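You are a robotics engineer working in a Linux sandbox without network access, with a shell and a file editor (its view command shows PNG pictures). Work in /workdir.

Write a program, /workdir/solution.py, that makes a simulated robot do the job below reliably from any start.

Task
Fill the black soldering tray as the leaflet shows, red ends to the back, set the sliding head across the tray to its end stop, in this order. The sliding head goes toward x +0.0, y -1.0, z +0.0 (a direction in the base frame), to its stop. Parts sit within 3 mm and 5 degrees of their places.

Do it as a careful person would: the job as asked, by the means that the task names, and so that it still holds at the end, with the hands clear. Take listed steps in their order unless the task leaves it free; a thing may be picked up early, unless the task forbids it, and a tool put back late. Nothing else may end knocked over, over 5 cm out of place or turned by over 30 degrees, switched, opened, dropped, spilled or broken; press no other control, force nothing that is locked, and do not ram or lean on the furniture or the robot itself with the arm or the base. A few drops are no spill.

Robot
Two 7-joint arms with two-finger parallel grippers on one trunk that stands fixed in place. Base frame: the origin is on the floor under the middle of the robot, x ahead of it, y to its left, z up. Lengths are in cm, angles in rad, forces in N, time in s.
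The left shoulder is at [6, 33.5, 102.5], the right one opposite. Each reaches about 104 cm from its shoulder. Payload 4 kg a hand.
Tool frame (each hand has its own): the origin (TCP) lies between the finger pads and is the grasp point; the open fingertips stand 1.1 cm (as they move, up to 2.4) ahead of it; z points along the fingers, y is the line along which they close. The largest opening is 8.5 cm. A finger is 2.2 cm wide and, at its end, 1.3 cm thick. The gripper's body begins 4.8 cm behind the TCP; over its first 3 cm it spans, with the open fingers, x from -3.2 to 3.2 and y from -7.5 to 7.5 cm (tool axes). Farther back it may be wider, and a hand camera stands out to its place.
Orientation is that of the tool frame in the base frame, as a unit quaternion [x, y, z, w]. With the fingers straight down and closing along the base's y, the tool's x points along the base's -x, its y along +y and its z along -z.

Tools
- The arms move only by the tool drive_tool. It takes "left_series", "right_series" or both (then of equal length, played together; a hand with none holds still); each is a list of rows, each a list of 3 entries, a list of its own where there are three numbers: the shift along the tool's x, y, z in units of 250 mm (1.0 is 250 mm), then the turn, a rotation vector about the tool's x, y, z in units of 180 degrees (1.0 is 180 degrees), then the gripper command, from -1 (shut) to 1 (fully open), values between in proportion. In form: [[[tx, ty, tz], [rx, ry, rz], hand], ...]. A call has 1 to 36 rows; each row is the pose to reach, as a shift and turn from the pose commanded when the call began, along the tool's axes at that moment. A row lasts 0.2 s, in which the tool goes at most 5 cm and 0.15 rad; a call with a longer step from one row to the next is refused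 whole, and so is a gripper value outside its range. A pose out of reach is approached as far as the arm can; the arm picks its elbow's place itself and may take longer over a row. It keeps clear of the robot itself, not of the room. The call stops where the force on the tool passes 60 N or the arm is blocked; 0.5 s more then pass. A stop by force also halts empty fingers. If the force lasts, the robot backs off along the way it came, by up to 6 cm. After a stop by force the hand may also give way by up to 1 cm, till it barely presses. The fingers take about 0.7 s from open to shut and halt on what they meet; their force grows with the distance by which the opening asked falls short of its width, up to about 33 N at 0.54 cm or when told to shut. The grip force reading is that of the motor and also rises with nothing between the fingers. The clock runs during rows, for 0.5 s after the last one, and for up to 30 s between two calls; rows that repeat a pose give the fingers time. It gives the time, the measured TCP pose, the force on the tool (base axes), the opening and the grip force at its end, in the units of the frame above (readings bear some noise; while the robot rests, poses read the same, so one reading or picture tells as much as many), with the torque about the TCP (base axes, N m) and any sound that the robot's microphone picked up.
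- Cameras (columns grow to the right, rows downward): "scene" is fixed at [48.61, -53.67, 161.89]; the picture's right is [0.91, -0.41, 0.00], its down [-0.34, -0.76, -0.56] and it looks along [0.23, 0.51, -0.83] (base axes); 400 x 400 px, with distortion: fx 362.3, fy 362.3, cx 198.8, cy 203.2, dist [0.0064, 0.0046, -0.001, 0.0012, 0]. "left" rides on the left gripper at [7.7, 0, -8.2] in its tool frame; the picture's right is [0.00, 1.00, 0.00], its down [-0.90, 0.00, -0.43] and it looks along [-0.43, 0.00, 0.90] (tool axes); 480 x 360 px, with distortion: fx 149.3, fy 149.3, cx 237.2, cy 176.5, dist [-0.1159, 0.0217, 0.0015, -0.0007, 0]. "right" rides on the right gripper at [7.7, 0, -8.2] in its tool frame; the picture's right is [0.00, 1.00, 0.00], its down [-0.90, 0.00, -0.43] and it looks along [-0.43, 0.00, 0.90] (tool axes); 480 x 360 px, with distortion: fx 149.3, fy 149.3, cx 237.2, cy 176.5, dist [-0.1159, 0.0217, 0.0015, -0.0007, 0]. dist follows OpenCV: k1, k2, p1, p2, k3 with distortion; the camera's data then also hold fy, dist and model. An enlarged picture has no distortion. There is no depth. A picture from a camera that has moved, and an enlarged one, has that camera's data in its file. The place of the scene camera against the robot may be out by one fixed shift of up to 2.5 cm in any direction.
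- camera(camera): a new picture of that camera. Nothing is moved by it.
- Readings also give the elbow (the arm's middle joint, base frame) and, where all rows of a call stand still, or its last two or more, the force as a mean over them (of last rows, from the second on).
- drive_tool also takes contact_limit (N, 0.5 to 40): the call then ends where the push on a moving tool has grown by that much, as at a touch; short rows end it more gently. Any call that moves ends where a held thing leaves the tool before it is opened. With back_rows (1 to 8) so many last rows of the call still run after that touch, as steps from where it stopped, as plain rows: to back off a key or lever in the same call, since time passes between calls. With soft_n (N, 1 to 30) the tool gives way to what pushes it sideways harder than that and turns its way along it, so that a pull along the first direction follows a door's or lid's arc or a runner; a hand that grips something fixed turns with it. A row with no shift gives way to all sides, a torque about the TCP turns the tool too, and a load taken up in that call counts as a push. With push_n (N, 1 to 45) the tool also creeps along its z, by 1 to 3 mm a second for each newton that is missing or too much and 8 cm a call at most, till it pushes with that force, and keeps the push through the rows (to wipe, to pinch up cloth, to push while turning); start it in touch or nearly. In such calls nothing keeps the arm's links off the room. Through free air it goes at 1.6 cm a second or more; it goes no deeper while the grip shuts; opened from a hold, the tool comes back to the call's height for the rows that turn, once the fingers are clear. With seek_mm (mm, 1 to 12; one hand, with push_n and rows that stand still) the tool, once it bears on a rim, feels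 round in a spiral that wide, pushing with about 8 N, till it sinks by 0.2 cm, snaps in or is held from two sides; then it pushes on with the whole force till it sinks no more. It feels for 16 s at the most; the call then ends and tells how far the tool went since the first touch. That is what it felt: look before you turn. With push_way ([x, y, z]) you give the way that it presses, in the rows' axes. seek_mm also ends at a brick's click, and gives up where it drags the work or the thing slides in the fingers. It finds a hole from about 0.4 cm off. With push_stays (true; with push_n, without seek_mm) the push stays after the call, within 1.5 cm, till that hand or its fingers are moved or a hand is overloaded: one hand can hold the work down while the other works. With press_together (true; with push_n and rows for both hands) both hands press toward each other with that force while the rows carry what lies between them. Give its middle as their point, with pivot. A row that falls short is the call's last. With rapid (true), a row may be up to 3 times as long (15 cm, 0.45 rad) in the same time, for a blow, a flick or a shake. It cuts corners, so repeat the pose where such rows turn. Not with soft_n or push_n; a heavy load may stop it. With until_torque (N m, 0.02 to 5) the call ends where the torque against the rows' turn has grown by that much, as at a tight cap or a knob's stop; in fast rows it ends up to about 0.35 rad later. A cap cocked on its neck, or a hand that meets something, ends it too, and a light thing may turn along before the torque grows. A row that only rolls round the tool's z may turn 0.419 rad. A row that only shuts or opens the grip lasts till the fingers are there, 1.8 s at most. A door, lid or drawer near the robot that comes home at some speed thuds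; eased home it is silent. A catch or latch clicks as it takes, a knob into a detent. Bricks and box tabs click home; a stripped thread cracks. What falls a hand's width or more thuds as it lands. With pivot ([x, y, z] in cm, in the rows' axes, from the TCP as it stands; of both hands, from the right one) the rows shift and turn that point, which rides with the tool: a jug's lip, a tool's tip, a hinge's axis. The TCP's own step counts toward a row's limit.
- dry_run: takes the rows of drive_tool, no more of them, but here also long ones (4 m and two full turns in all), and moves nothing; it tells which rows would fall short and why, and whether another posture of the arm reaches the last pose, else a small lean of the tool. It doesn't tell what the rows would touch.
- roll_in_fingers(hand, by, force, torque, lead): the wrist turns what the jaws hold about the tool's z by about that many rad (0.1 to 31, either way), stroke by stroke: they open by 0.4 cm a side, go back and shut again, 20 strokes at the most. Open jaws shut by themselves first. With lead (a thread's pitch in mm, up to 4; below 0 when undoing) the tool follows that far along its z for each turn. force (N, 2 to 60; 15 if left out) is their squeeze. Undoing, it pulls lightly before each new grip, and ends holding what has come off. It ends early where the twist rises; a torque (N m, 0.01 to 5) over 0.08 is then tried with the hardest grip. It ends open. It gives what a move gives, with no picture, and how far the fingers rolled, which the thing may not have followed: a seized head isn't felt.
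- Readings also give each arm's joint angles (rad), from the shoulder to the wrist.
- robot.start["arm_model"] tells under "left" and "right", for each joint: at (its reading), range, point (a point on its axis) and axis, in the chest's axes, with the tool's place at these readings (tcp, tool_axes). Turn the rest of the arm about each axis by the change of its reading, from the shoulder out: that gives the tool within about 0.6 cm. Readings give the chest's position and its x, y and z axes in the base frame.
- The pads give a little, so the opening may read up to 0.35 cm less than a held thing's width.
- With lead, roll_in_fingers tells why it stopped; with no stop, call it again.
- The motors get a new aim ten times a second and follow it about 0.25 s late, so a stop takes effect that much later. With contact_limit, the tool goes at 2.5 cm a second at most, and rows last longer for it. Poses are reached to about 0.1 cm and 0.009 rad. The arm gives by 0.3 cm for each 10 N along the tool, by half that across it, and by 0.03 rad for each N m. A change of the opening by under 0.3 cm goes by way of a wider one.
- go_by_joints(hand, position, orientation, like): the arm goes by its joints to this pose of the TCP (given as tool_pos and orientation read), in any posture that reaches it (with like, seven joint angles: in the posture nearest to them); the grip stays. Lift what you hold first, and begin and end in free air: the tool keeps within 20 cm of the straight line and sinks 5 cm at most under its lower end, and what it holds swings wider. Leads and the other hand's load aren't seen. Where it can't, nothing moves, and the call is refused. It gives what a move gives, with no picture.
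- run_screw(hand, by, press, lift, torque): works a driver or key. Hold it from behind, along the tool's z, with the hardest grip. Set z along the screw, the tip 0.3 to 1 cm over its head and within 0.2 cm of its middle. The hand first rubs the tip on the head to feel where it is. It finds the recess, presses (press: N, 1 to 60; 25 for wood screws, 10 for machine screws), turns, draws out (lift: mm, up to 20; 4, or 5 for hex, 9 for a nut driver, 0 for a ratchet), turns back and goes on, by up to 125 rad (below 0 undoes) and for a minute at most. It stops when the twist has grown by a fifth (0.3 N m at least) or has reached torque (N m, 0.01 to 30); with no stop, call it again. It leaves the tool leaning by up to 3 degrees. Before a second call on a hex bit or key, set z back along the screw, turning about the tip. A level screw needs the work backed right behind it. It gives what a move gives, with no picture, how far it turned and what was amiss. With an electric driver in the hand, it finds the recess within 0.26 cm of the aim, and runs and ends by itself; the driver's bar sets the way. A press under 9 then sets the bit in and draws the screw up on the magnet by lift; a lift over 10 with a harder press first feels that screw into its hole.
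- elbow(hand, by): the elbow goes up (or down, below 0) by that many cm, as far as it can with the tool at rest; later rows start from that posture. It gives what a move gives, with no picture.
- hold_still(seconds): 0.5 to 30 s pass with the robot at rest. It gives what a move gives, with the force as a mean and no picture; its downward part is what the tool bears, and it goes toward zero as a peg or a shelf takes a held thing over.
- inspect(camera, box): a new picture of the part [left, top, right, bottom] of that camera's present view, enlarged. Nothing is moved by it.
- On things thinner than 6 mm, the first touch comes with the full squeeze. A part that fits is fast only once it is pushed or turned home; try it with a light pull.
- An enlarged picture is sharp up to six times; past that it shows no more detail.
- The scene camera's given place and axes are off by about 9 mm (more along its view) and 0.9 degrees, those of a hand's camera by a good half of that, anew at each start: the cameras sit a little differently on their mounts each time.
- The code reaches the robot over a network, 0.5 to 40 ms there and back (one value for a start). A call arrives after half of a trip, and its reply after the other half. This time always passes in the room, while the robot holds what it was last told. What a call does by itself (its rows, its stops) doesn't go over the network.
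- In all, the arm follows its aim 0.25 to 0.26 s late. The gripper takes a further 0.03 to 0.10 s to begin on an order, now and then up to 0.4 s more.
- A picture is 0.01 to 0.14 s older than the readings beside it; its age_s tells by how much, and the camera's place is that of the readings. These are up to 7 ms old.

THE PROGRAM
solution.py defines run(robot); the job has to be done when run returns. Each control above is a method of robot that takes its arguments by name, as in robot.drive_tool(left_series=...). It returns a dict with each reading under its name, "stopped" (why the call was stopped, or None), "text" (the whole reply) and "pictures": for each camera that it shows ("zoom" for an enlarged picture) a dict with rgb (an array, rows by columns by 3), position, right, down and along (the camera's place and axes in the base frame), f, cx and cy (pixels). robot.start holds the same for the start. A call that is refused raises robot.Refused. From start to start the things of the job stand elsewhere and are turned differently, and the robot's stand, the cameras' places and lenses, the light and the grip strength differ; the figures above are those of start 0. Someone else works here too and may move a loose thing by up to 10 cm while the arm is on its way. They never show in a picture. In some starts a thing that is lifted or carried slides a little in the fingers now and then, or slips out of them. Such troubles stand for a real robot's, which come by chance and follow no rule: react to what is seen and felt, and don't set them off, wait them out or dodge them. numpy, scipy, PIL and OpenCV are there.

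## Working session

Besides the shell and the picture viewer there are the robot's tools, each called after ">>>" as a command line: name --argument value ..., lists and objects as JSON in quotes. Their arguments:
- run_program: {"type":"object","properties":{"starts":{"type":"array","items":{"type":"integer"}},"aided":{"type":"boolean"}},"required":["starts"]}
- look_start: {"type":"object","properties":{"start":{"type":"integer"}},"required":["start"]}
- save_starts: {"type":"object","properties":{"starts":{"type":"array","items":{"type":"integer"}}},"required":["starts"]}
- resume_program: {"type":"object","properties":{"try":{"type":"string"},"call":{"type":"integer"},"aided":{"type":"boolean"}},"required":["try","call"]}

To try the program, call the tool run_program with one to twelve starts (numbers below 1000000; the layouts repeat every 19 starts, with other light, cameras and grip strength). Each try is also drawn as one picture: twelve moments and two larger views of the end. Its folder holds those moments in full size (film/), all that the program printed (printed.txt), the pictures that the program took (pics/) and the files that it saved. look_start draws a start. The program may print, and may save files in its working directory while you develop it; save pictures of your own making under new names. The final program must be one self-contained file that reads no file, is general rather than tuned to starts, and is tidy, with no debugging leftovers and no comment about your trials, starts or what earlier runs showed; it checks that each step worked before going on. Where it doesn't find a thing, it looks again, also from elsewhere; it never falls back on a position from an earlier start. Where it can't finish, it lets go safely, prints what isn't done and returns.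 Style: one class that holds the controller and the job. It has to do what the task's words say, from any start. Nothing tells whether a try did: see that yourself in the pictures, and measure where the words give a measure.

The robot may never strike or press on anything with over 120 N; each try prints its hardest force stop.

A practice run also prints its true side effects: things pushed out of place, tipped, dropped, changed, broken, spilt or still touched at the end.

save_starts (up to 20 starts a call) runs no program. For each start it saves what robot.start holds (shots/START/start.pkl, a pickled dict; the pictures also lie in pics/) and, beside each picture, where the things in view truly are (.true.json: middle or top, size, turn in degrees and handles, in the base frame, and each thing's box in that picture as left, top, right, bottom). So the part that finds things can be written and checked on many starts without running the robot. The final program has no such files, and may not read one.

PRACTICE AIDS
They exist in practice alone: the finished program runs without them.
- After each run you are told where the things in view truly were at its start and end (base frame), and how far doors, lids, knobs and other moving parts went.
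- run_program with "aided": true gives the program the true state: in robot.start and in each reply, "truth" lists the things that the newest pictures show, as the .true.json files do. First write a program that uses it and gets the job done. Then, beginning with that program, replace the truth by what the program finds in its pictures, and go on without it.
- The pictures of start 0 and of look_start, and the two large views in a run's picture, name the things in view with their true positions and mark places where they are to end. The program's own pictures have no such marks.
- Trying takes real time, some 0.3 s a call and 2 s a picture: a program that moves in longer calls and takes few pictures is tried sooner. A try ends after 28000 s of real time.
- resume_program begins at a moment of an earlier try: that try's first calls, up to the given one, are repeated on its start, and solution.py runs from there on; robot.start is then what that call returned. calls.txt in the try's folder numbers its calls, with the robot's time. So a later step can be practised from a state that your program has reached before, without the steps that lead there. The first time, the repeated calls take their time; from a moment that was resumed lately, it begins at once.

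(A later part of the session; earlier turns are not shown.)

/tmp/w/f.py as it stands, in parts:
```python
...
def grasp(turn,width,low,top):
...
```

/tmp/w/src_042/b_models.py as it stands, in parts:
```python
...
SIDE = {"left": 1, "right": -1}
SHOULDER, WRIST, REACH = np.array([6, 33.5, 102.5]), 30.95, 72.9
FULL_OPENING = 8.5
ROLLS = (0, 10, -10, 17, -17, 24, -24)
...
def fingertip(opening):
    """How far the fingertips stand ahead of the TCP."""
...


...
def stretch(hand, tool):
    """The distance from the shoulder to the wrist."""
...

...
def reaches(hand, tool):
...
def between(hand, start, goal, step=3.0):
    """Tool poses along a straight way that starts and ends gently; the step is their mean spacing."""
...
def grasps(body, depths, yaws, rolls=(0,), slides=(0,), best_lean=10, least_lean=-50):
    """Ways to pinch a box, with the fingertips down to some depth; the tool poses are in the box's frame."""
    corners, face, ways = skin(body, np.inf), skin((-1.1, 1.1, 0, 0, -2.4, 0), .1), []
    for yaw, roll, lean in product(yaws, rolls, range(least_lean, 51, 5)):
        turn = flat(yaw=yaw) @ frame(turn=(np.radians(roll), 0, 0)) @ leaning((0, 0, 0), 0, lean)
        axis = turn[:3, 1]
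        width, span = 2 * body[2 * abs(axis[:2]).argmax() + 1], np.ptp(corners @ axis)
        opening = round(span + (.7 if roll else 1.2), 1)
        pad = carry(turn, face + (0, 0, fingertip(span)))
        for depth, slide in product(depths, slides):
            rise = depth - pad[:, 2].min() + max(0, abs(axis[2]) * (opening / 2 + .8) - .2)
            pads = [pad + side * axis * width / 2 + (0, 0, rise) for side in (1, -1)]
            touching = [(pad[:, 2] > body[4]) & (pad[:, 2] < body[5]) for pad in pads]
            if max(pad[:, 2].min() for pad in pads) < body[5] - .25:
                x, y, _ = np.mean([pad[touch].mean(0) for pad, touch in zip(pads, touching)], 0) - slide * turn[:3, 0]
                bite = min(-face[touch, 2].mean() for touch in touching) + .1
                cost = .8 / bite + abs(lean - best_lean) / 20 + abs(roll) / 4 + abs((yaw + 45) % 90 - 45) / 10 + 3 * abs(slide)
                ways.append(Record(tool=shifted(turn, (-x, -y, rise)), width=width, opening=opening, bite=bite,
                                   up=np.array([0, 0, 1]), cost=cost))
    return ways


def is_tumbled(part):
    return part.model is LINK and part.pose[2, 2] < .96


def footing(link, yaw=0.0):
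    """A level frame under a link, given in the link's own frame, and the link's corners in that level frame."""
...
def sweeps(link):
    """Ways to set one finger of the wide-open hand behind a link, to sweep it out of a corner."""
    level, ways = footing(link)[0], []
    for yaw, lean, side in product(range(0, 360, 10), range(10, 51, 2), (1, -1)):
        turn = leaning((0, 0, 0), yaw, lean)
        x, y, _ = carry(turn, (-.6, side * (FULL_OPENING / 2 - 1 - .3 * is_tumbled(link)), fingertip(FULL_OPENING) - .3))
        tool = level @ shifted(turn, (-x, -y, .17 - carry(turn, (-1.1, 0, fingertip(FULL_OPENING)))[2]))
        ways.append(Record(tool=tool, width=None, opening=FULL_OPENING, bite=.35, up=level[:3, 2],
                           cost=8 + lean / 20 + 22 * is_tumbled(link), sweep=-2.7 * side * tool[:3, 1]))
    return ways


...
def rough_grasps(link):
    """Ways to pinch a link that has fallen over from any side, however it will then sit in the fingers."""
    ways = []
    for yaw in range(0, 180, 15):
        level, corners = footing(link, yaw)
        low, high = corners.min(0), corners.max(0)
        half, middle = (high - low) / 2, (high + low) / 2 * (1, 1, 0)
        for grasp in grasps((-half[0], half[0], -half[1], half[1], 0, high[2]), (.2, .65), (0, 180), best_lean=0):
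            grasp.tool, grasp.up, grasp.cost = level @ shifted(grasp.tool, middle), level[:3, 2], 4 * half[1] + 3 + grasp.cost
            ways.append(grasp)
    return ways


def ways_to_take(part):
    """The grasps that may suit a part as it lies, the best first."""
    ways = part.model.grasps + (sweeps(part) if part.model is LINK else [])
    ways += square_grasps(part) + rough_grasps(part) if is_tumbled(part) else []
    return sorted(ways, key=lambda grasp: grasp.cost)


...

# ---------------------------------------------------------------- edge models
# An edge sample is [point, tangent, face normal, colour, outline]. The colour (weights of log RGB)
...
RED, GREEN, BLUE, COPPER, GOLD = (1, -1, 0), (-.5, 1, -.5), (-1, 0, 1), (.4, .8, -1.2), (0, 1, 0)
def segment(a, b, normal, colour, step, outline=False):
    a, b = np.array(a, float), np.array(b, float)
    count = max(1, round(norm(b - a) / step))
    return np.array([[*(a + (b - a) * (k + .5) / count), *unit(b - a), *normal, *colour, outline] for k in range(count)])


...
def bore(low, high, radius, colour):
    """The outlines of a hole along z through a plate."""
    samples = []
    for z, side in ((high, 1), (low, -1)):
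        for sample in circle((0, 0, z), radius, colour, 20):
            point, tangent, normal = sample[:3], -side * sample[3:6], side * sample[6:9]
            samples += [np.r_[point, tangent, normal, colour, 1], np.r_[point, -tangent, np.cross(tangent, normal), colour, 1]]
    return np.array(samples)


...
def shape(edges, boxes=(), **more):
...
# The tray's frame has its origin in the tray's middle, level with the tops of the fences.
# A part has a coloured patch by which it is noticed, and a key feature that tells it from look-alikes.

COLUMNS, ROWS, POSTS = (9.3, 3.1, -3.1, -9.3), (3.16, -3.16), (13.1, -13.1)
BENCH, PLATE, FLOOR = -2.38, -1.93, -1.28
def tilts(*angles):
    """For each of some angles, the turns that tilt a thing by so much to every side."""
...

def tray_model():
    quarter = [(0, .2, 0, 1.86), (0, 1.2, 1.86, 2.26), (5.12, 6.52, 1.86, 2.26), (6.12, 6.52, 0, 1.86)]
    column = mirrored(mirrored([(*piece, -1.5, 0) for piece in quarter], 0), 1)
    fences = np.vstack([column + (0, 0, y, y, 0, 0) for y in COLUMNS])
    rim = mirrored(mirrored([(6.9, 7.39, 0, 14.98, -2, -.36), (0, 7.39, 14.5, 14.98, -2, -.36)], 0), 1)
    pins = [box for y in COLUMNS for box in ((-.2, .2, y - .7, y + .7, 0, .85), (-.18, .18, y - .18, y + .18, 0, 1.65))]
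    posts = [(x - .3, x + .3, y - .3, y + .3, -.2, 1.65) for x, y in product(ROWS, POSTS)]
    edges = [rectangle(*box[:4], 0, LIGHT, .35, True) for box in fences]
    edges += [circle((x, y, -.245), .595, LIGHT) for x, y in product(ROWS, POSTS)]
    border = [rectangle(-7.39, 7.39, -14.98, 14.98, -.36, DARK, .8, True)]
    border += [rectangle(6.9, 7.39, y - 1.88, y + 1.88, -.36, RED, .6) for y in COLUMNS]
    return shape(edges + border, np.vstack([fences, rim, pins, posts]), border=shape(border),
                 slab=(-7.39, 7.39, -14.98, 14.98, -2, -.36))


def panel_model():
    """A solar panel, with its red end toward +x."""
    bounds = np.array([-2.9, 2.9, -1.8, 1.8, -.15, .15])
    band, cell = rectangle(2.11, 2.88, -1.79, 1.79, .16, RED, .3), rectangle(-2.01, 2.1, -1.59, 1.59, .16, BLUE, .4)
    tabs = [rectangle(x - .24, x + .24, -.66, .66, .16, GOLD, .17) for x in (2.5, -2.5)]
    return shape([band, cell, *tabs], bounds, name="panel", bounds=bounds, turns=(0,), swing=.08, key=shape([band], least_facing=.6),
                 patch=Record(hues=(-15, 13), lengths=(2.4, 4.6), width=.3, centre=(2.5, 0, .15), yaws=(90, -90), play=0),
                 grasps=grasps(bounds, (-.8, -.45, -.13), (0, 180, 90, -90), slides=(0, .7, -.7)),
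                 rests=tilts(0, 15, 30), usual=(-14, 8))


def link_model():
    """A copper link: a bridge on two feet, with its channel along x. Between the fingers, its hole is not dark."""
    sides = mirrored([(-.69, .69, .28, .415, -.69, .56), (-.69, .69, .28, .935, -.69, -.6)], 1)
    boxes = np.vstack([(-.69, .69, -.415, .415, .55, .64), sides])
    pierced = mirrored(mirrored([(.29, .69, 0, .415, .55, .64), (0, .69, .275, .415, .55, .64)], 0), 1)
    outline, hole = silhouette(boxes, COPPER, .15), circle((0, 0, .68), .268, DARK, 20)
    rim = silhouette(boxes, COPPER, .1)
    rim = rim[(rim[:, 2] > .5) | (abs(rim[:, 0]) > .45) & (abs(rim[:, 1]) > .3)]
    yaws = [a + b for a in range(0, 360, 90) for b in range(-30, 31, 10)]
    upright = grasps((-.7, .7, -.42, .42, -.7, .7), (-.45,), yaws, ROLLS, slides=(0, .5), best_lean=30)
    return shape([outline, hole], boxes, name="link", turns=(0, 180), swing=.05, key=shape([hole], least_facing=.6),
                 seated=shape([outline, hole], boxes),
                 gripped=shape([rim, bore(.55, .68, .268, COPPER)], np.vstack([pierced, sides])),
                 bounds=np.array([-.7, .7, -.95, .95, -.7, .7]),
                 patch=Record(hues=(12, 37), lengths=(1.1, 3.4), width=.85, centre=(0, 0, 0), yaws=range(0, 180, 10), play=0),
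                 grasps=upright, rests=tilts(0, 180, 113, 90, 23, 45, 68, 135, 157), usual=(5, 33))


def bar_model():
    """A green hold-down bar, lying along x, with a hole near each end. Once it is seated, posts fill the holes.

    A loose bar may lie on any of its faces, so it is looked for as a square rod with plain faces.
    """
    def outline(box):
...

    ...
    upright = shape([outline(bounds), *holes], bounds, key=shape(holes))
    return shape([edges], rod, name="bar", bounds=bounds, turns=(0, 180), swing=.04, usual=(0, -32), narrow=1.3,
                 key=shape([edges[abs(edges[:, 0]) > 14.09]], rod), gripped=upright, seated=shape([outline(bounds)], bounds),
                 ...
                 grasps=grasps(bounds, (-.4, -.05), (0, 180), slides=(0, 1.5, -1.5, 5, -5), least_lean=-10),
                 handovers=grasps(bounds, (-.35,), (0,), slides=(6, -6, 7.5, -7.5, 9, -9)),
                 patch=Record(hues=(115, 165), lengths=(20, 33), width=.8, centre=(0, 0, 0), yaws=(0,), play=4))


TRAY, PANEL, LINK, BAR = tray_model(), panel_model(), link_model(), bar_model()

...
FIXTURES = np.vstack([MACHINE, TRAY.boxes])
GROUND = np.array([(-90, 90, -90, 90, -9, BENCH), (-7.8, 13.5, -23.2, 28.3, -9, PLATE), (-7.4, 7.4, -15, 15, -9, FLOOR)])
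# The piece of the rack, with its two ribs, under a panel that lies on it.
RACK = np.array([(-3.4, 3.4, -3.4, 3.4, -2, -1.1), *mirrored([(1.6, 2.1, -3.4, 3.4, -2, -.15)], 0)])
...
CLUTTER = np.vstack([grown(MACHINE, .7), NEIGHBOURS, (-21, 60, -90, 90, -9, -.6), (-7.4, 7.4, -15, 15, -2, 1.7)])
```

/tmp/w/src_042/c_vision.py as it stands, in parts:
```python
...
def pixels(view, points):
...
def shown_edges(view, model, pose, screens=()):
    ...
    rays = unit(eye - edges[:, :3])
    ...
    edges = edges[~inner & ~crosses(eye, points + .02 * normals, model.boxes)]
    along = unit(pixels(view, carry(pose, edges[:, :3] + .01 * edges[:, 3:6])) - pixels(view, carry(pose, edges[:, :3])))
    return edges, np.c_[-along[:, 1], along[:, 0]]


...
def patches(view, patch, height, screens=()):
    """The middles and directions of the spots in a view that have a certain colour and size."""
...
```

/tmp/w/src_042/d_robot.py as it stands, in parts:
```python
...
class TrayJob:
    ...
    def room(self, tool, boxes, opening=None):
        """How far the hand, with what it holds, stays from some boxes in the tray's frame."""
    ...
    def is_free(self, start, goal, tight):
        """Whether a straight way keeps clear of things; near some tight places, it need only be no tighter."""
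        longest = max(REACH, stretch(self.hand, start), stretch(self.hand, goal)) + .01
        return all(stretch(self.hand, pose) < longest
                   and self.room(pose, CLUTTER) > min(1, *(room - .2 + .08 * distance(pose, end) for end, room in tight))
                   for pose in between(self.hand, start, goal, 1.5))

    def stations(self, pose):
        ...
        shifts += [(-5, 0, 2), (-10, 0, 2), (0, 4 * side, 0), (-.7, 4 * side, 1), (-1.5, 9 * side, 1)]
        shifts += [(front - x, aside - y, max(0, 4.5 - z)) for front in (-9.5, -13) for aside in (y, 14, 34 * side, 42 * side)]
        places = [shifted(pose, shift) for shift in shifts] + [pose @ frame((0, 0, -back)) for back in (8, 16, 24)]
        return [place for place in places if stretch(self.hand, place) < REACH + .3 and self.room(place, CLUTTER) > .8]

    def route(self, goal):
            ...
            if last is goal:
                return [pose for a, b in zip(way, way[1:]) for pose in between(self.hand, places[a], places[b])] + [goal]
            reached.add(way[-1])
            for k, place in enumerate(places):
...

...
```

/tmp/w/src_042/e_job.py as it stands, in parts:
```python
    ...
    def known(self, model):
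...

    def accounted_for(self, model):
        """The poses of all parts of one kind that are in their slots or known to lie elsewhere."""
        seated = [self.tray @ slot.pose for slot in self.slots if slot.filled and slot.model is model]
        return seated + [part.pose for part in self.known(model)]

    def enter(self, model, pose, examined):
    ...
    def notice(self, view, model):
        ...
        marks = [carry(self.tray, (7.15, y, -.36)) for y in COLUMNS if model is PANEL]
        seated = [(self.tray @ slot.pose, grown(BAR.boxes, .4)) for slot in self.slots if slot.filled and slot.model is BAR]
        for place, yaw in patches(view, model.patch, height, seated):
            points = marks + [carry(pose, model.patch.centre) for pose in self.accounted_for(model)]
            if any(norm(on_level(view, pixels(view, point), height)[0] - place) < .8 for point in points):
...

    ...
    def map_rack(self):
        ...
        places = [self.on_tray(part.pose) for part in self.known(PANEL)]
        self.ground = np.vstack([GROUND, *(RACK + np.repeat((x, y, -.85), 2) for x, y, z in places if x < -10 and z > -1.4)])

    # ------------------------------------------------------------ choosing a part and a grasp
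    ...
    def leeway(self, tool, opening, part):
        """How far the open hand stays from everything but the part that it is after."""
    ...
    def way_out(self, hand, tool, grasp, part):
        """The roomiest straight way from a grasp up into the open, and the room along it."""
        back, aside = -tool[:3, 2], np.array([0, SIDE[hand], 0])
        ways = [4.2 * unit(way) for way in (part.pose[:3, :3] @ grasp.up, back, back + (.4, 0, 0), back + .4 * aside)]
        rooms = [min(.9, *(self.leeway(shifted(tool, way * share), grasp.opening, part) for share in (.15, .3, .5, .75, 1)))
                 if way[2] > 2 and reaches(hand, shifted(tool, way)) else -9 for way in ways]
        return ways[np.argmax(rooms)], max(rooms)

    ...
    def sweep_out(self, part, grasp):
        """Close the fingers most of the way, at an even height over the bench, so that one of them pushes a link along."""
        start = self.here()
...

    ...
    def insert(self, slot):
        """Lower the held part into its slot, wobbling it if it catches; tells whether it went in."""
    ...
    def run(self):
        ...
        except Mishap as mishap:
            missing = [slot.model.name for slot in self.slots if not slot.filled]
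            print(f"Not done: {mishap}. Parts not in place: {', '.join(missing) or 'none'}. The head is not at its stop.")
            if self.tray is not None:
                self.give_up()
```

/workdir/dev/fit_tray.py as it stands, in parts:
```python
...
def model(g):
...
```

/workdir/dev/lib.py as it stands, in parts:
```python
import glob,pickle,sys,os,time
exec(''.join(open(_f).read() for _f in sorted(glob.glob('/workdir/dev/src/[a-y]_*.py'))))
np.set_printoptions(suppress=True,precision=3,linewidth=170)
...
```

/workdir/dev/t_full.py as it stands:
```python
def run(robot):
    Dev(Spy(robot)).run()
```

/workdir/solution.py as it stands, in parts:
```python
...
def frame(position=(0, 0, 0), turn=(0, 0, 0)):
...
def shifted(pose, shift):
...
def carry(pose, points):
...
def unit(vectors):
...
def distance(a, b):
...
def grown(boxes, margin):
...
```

```bash
cd /workdir/dev; cat > /tmp/w/e2.py <<'E'
import sys
sys.path.insert(0,'/tmp/w'); from ed import *
f='b_models.py'
sub(f,'''                x, y, _ = np.mean([pad[touch].mean(0) for pad, touch in zip(pads, touching)], 0) - slide * turn[:3, 0]
                bite = min(-face[touch, 2].mean() for touch in touching) + .1
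                cost = .8 / bite + abs(lean - best_lean) / 20 + abs(roll) / 4 + abs((yaw + 45) % 90 - 45) / 10 + 3 * abs(slide)
''','''                x, y, _ = np.mean([pad[touch].mean(0) for pad, touch in zip(pads, touching)], 0) - slide * turn[:3, 0]
                bite = min(-face[touch, 2].mean() for touch in touching) + .1
                skew = abs((yaw + 45) % 90 - 45)
                cost = .8 / bite + abs(lean - best_lean) / 20 + abs(roll) / 4 + skew / 10 + 3 * abs(slide)
''')
sub(f,'''    level, ways = footing(link)[0], []
''','''    level, ways = footing(link)[0], []
    aside, tip = FULL_OPENING / 2 - 1 - .3 * is_tumbled(link), fingertip(FULL_OPENING)
''')
sub(f,'''        x, y, _ = carry(turn, (-.6, side * (FULL_OPENING / 2 - 1 - .3 * is_tumbled(link)), fingertip(FULL_OPENING) - .3))
        tool = level @ shifted(turn, (-x, -y, .17 - carry(turn, (-1.1, 0, fingertip(FULL_OPENING)))[2]))
''','''        x, y, _ = carry(turn, (-.6, side * aside, tip - .3))
        tool = level @ shifted(turn, (-x, -y, .17 - carry(turn, (-1.1, 0, tip))[2]))
''')
sub(f,'''            grasp.tool, grasp.up, grasp.cost = level @ shifted(grasp.tool, middle), level[:3, 2], 4 * half[1] + 3 + grasp.cost
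''','''            grasp.tool, grasp.up = level @ shifted(grasp.tool, middle), level[:3, 2]
            grasp.cost += 3 + 4 * half[1]
''')
sub(f,'''    return np.array([[*(a + (b - a) * (k + .5) / count), *unit(b - a), *normal, *colour, outline] for k in range(count)])
''','''    points = [a + (b - a) * (k + .5) / count for k in range(count)]
    return np.array([[*point, *unit(b - a), *normal, *colour, outline] for point in points])
''')
sub(f,'''            samples += [np.r_[point, tangent, normal, colour, 1], np.r_[point, -tangent, np.cross(tangent, normal), colour, 1]]
''','''            samples.append(np.r_[point, tangent, normal, colour, 1])
            samples.append(np.r_[point, -tangent, np.cross(tangent, normal), colour, 1])
''')
sub(f,'''def tray_model():''','''def colour_patch(hues, lengths, width, yaws, centre=(0, 0, 0), play=0):
    """The patch by which a part is noticed: its hues, its size, and how the part may lie relative to it."""
    return Record(hues=hues, lengths=lengths, width=width, yaws=yaws, centre=centre, play=play)


def tray_model():''')
sub(f,'''    return shape([band, cell, *tabs], bounds, name="panel", bounds=bounds, turns=(0,), swing=.08, key=shape([band], least_facing=.6),
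                 patch=Record(hues=(-15, 13), lengths=(2.4, 4.6), width=.3, centre=(2.5, 0, .15), yaws=(90, -90), play=0),
                 grasps=grasps(bounds, (-.8, -.45, -.13), (0, 180, 90, -90), slides=(0, .7, -.7)),
                 rests=tilts(0, 15, 30), usual=(-14, 8))
''','''    return shape([band, cell, *tabs], bounds, name="panel", bounds=bounds, turns=(0,), swing=.08, usual=(-14, 8),
                 key=shape([band], least_facing=.6),
                 patch=colour_patch((-15, 13), (2.4, 4.6), .3, (90, -90), centre=(2.5, 0, .15)),
                 rests=tilts(0, 15, 30),
                 grasps=grasps(bounds, (-.8, -.45, -.13), (0, 180, 90, -90), slides=(0, .7, -.7)))
''')
between(f,'''    upright = grasps((-.7, .7, -.42''','''def bar_model''','''    bounds = np.array([-.7, .7, -.95, .95, -.7, .7])
    return shape([outline, hole], boxes, name="link", bounds=bounds, turns=(0, 180), swing=.05, usual=(5, 33),
                 key=shape([hole], least_facing=.6),
                 seated=shape([outline, hole], boxes),
                 gripped=shape([rim, bore(.55, .68, .268, COPPER)], np.vstack([pierced, sides])),
                 patch=colour_patch((12, 37), (1.1, 3.4), .85, range(0, 180, 10)),
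                 rests=tilts(0, 180, 113, 90, 23, 45, 68, 135, 157),
                 grasps=grasps((-.7, .7, -.42, .42, -.7, .7), (-.45,), yaws, ROLLS, slides=(0, .5), best_lean=30))


''')
between(f,'''    return shape([edges], rod, name="bar"''','''TRAY, PANEL, LINK, BAR =''','''    rests = [[frame(turn=np.radians((roll, pitch, 0))) for pitch in (0, 8, -8, 16, -16)] for roll in (0, 30, -30)]
    return shape([edges], rod, name="bar", bounds=bounds, turns=(0, 180), swing=.04, usual=(0, -32), narrow=1.3,
                 key=shape([edges[abs(edges[:, 0]) > 14.09]], rod),
                 seated=shape([outline(bounds)], bounds),
                 gripped=upright,
                 close_ups=[upright, shape([outline(on_side)], on_side)],
                 patch=colour_patch((115, 165), (20, 33), .8, (0,), play=4),
                 rests=rests,
                 grasps=grasps(bounds, (-.4, -.05), (0, 180), slides=(0, 1.5, -1.5, 5, -5), least_lean=-10),
                 handovers=grasps(bounds, (-.35,), (0,), slides=(6, -6, 7.5, -7.5, 9, -9)))


''')
sub(f,'''GROUND = np.array([(-90, 90, -90, 90, -9, BENCH), (-7.8, 13.5, -23.2, 28.3, -9, PLATE), (-7.4, 7.4, -15, 15, -9, FLOOR)])
''','''# The bench, the machine's plate and the tray's floor.
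GROUND = np.array([(-90, 90, -90, 90, -9, BENCH), (-7.8, 13.5, -23.2, 28.3, -9, PLATE),
                   (-7.4, 7.4, -15, 15, -9, FLOOR)])
''')
sub(f,'''# A part has a coloured patch by which it is noticed, and a key feature that tells it from look-alikes.
''','''# Besides its edges, a part has the turns in which it fits its slot, a usual place on the bench, the ways in
# which it may rest, a swing by which it may tilt in the fingers, and a key feature that tells it from look-alikes.
''')
# move the part-specific grasp helpers behind the models
p='/workdir/dev/src/'+f; s=open(p).read()
i=s.index('def is_tumbled'); j=s.index('# ---------------------------------------------------------------- edge models')
block=s[i:j]; s=s[:i]+s[j:]
s=s.rstrip('\n')+'\n\n\n# ---------------------------------------------------------------- taking and leaving parts\n\n'+block
open(p,'w').write(s)

f='c_vision.py'
sub(f,'''    along = unit(pixels(view, carry(pose, edges[:, :3] + .01 * edges[:, 3:6])) - pixels(view, carry(pose, edges[:, :3])))
''','''    here, ahead = (pixels(view, carry(pose, edges[:, :3] + step * edges[:, 3:6])) for step in (0, .01))
    along = unit(ahead - here)
''')
f='d_robot.py'
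sub(f,'''        longest = max(REACH, stretch(self.hand, start), stretch(self.hand, goal)) + .01
        return all(stretch(self.hand, pose) < longest
                   and self.room(pose, CLUTTER) > min(1, *(room - .2 + .08 * distance(pose, end) for end, room in tight))
''','''        def needed(pose):
            return min(1, *(room - .2 + .08 * distance(pose, end) for end, room in tight))

        longest = max(REACH, stretch(self.hand, start), stretch(self.hand, goal)) + .01
        return all(stretch(self.hand, pose) < longest and self.room(pose, CLUTTER) > needed(pose)
''')
sub(f,'''        shifts += [(front - x, aside - y, max(0, 4.5 - z)) for front in (-9.5, -13) for aside in (y, 14, 34 * side, 42 * side)]
''','''        shifts += [(front - x, aside - y, max(0, 4.5 - z))
                   for front, aside in product((-9.5, -13), (y, 14, 34 * side, 42 * side))]
''')
sub(f,'''                return [pose for a, b in zip(way, way[1:]) for pose in between(self.hand, places[a], places[b])] + [goal]
''','''                legs = [between(self.hand, places[a], places[b]) for a, b in zip(way, way[1:])]
                return sum(legs, []) + [goal]
''')
f='e_job.py'
sub(f,'''        seated = [(self.tray @ slot.pose, grown(BAR.boxes, .4)) for slot in self.slots if slot.filled and slot.model is BAR]
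        for place, yaw in patches(view, model.patch, height, seated):
''','''        screens = [(pose, grown(BAR.boxes, .4)) for pose in self.seated(BAR)]
        for place, yaw in patches(view, model.patch, height, screens):
''')
sub(f,'''    def accounted_for(self, model):
        """The poses of all parts of one kind that are in their slots or known to lie elsewhere."""
        seated = [self.tray @ slot.pose for slot in self.slots if slot.filled and slot.model is model]
        return seated + [part.pose for part in self.known(model)]
''','''    def seated(self, model):
        return [self.tray @ slot.pose for slot in self.slots if slot.filled and slot.model is model]

    def accounted_for(self, model):
        """The poses of all parts of one kind that are in their slots or known to lie elsewhere."""
        return self.seated(model) + [part.pose for part in self.known(model)]
''')
sub(f,'''        self.ground = np.vstack([GROUND, *(RACK + np.repeat((x, y, -.85), 2) for x, y, z in places if x < -10 and z > -1.4)])
''','''        pieces = [RACK + np.repeat((x, y, -.85), 2) for x, y, z in places if x < -10 and z > -1.4]
        self.ground = np.vstack([GROUND, *pieces])
''')
sub(f,'''        back, aside = -tool[:3, 2], np.array([0, SIDE[hand], 0])
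''','''        def room(way):
            rooms = [self.leeway(shifted(tool, way * share), grasp.opening, part) for share in (.15, .3, .5, .75, 1)]
            return min(.9, *rooms)

        back, aside = -tool[:3, 2], np.array([0, SIDE[hand], 0])
''')
sub(f,'''        rooms = [min(.9, *(self.leeway(shifted(tool, way * share), grasp.opening, part) for share in (.15, .3, .5, .75, 1)))
                 if way[2] > 2 and reaches(hand, shifted(tool, way)) else -9 for way in ways]
''','''        rooms = [room(way) if way[2] > 2 and reaches(hand, shifted(tool, way)) else -9 for way in ways]
''')
sub(f,'''"""Close the fingers most of the way, at an even height over the bench, so that one of them pushes a link along."""''','''"""Close the fingers most of the way, at an even height, so that one of them pushes a link along."""''')
sub(f,'''            missing = [slot.model.name for slot in self.slots if not slot.filled]
            print(f"Not done: {mishap}. Parts not in place: {', '.join(missing) or 'none'}. The head is not at its stop.")
''','''            missing = ", ".join(slot.model.name for slot in self.slots if not slot.filled) or "none"
            print(f"Not done: {mishap}. Parts not in place: {missing}. The head is not at its stop.")
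''')
E
python3 /tmp/w/e2.py
cat > build.sh <<'E'
#!/bin/bash
# build.sh [test file]: with a test file, appends the logging tail; without, strips the notes
cd /workdir
if [ -n "$1" ]; then cat dev/src/[a-y]_*.py dev/tail.py dev/$1 > solution.py; else cat dev/src/*.py | grep -vE '^\s*self\.note\(' > solution.py; fi
python3 -m py_compile solution.py && wc -l solution.py
E
./build.sh; cd ..; awk 'length>120{print FNR": "$0}' solution.py; grep -n "note" solution.py; sed -n '/^def sweeps/,/^def square/p' solution.py; grep -n -B3 -A2 '^# ------' solution.py | head -80
cat > /tmp/w/cmp.py <<'E'
import glob,numpy as np
def L(d):
    g={}; exec(''.join(open(f).read() for f in sorted(glob.glob(d+'/[a-y]_*.py'))),g); return g
a,b=L('/tmp/w/src_042'),L('/workdir/dev/src')
for m in 'TRAY PANEL LINK BAR'.split():
    x,y=vars(a[m]),vars(b[m]); assert x.keys()==y.keys(),m
    assert np.allclose(x['edges'],y['edges'])
    for k in x:
        if k in('grasps','handovers'): assert all(np.allclose(p.tool,q.tool) and abs(p.cost-q.cost)<1e-9 for p,q in zip(x[k],y[k])) and len(x[k])==len(y[k])
        elif repr(x[k])!=repr(y[k]): print(m,k,x[k] if k=='patch' else '',y[k] if k=='patch' else '')
for g in(a,b):
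    p=g['Record'](model=g['LINK'],pose=g['frame']((60,30,75),(1.2,.3,.2))); w=g['ways_to_take'](p); print(len(w),sum(x.cost for x in w),sum(x.tool.sum() for x in w))
E
python3 /tmp/w/cmp.py
```

```text
1502 solution.py
def sweeps(link):
    """Ways to set one finger of the wide-open hand behind a link, to sweep it out of a corner."""
    level, ways = footing(link)[0], []
    aside, tip = FULL_OPENING / 2 - 1 - .3 * is_tumbled(link), fingertip(FULL_OPENING)
    for yaw, lean, side in product(range(0, 360, 10), range(10, 51, 2), (1, -1)):
        turn = leaning((0, 0, 0), yaw, lean)
        x, y, _ = carry(turn, (-.6, side * aside, tip - .3))
        tool = level @ shifted(turn, (-x, -y, .17 - carry(turn, (-1.1, 0, tip))[2]))
        ways.append(Record(tool=tool, width=None, opening=FULL_OPENING, bite=.35, up=level[:3, 2],
                           cost=8 + lean / 20 + 22 * is_tumbled(link), sweep=-2.7 * side * tool[:3, 1]))
    return ways


def square_grasps(link):
15-from scipy.spatial.transform import Rotation
16-
17-
18:# ---------------------------------------------------------------- geometry
19-
20-def frame(position=(0, 0, 0), turn=(0, 0, 0)):
--
96-    return points[(np.isclose(points, box[0::2]) | np.isclose(points, box[1::2])).any(1)]
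97-
98-
99:# ---------------------------------------------------------------- the gripper
100-
101-HANDS = ("left", "right")
--
185-    return ways
186-
187-
188:# ---------------------------------------------------------------- edge models
189-# An edge sample is [point, tangent, face normal, colour, outline]. The colour (weights of log RGB)
190-# is stronger on the tangent's left. An outline counts only where it is seen against the background.
--
253-    return shape(edges)
254-
255-
256:# ---------------------------------------------------------------- the machine and its parts
257-# The tray's frame has its origin in the tray's middle, level with the tops of the fences.
258-# Besides its edges, a part has the turns in which it fits its slot, a usual place on the bench, the ways in
--
364-CLUTTER = np.vstack([grown(MACHINE, .7), NEIGHBOURS, (-21, 60, -90, 90, -9, -.6), (-7.4, 7.4, -15, 15, -2, 1.7)])
365-
366-
367:# ---------------------------------------------------------------- taking and leaving parts
368-
369-def is_tumbled(part):
--
452-    return frame(hold[:3, 3] * (1, 0, 1), unit(swing) * np.arcsin(norm(swing))) @ frame(turn=twist(hold)[3:])
453-
454-
455:# ---------------------------------------------------------------- pictures
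456-
457-def pixels(view, points):
--
679-        best = max(best, (pose, quality), key=lambda find: find[1])
680-    return best
681-
682:# ---------------------------------------------------------------- the job
683-
684-class Mishap(Exception):
PANEL patch namespace(hues=(-15, 13), lengths=(2.4, 4.6), width=0.3, centre=(2.5, 0, 0.15), yaws=(90, -90), play=0) namespace(hues=(-15, 13), lengths=(2.4, 4.6), width=0.3, yaws=(90, -90), centre=(2.5, 0, 0.15), play=0)
LINK patch namespace(hues=(12, 37), lengths=(1.1, 3.4), width=0.85, centre=(0, 0, 0), yaws=range(0, 180, 10), play=0) namespace(hues=(12, 37), lengths=(1.1, 3.4), width=0.85, yaws=range(0, 180, 10), centre=(0, 0, 0), play=0)
BAR patch namespace(hues=(115, 165), lengths=(20, 33), width=0.8, centre=(0, 0, 0), yaws=(0,), play=4) namespace(hues=(115, 165), lengths=(20, 33), width=0.8, yaws=(0,), centre=(0, 0, 0), play=4)
11046 139334.62588721802 24508.254646554375
11046 139334.62588721802 24508.254646554375
```

```bash
cd /workdir/dev; sed -i '1s/^$/\n/' src/d_robot.py; ./build.sh; grep -n -B3 'the job$' ../solution.py; cp ../solution.py /workdir/dev/final_candidate_043.py; ./build.sh t_full.py; df -h /workdir | tail -1; du -sh /workdir/runs
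```

```text
1503 solution.py
680-    return best
681-
682-
683:# ---------------------------------------------------------------- the job
1581 solution.py
/dev/vda        252G  5.1G   77G   7% /
3.6G	/workdir/runs
```

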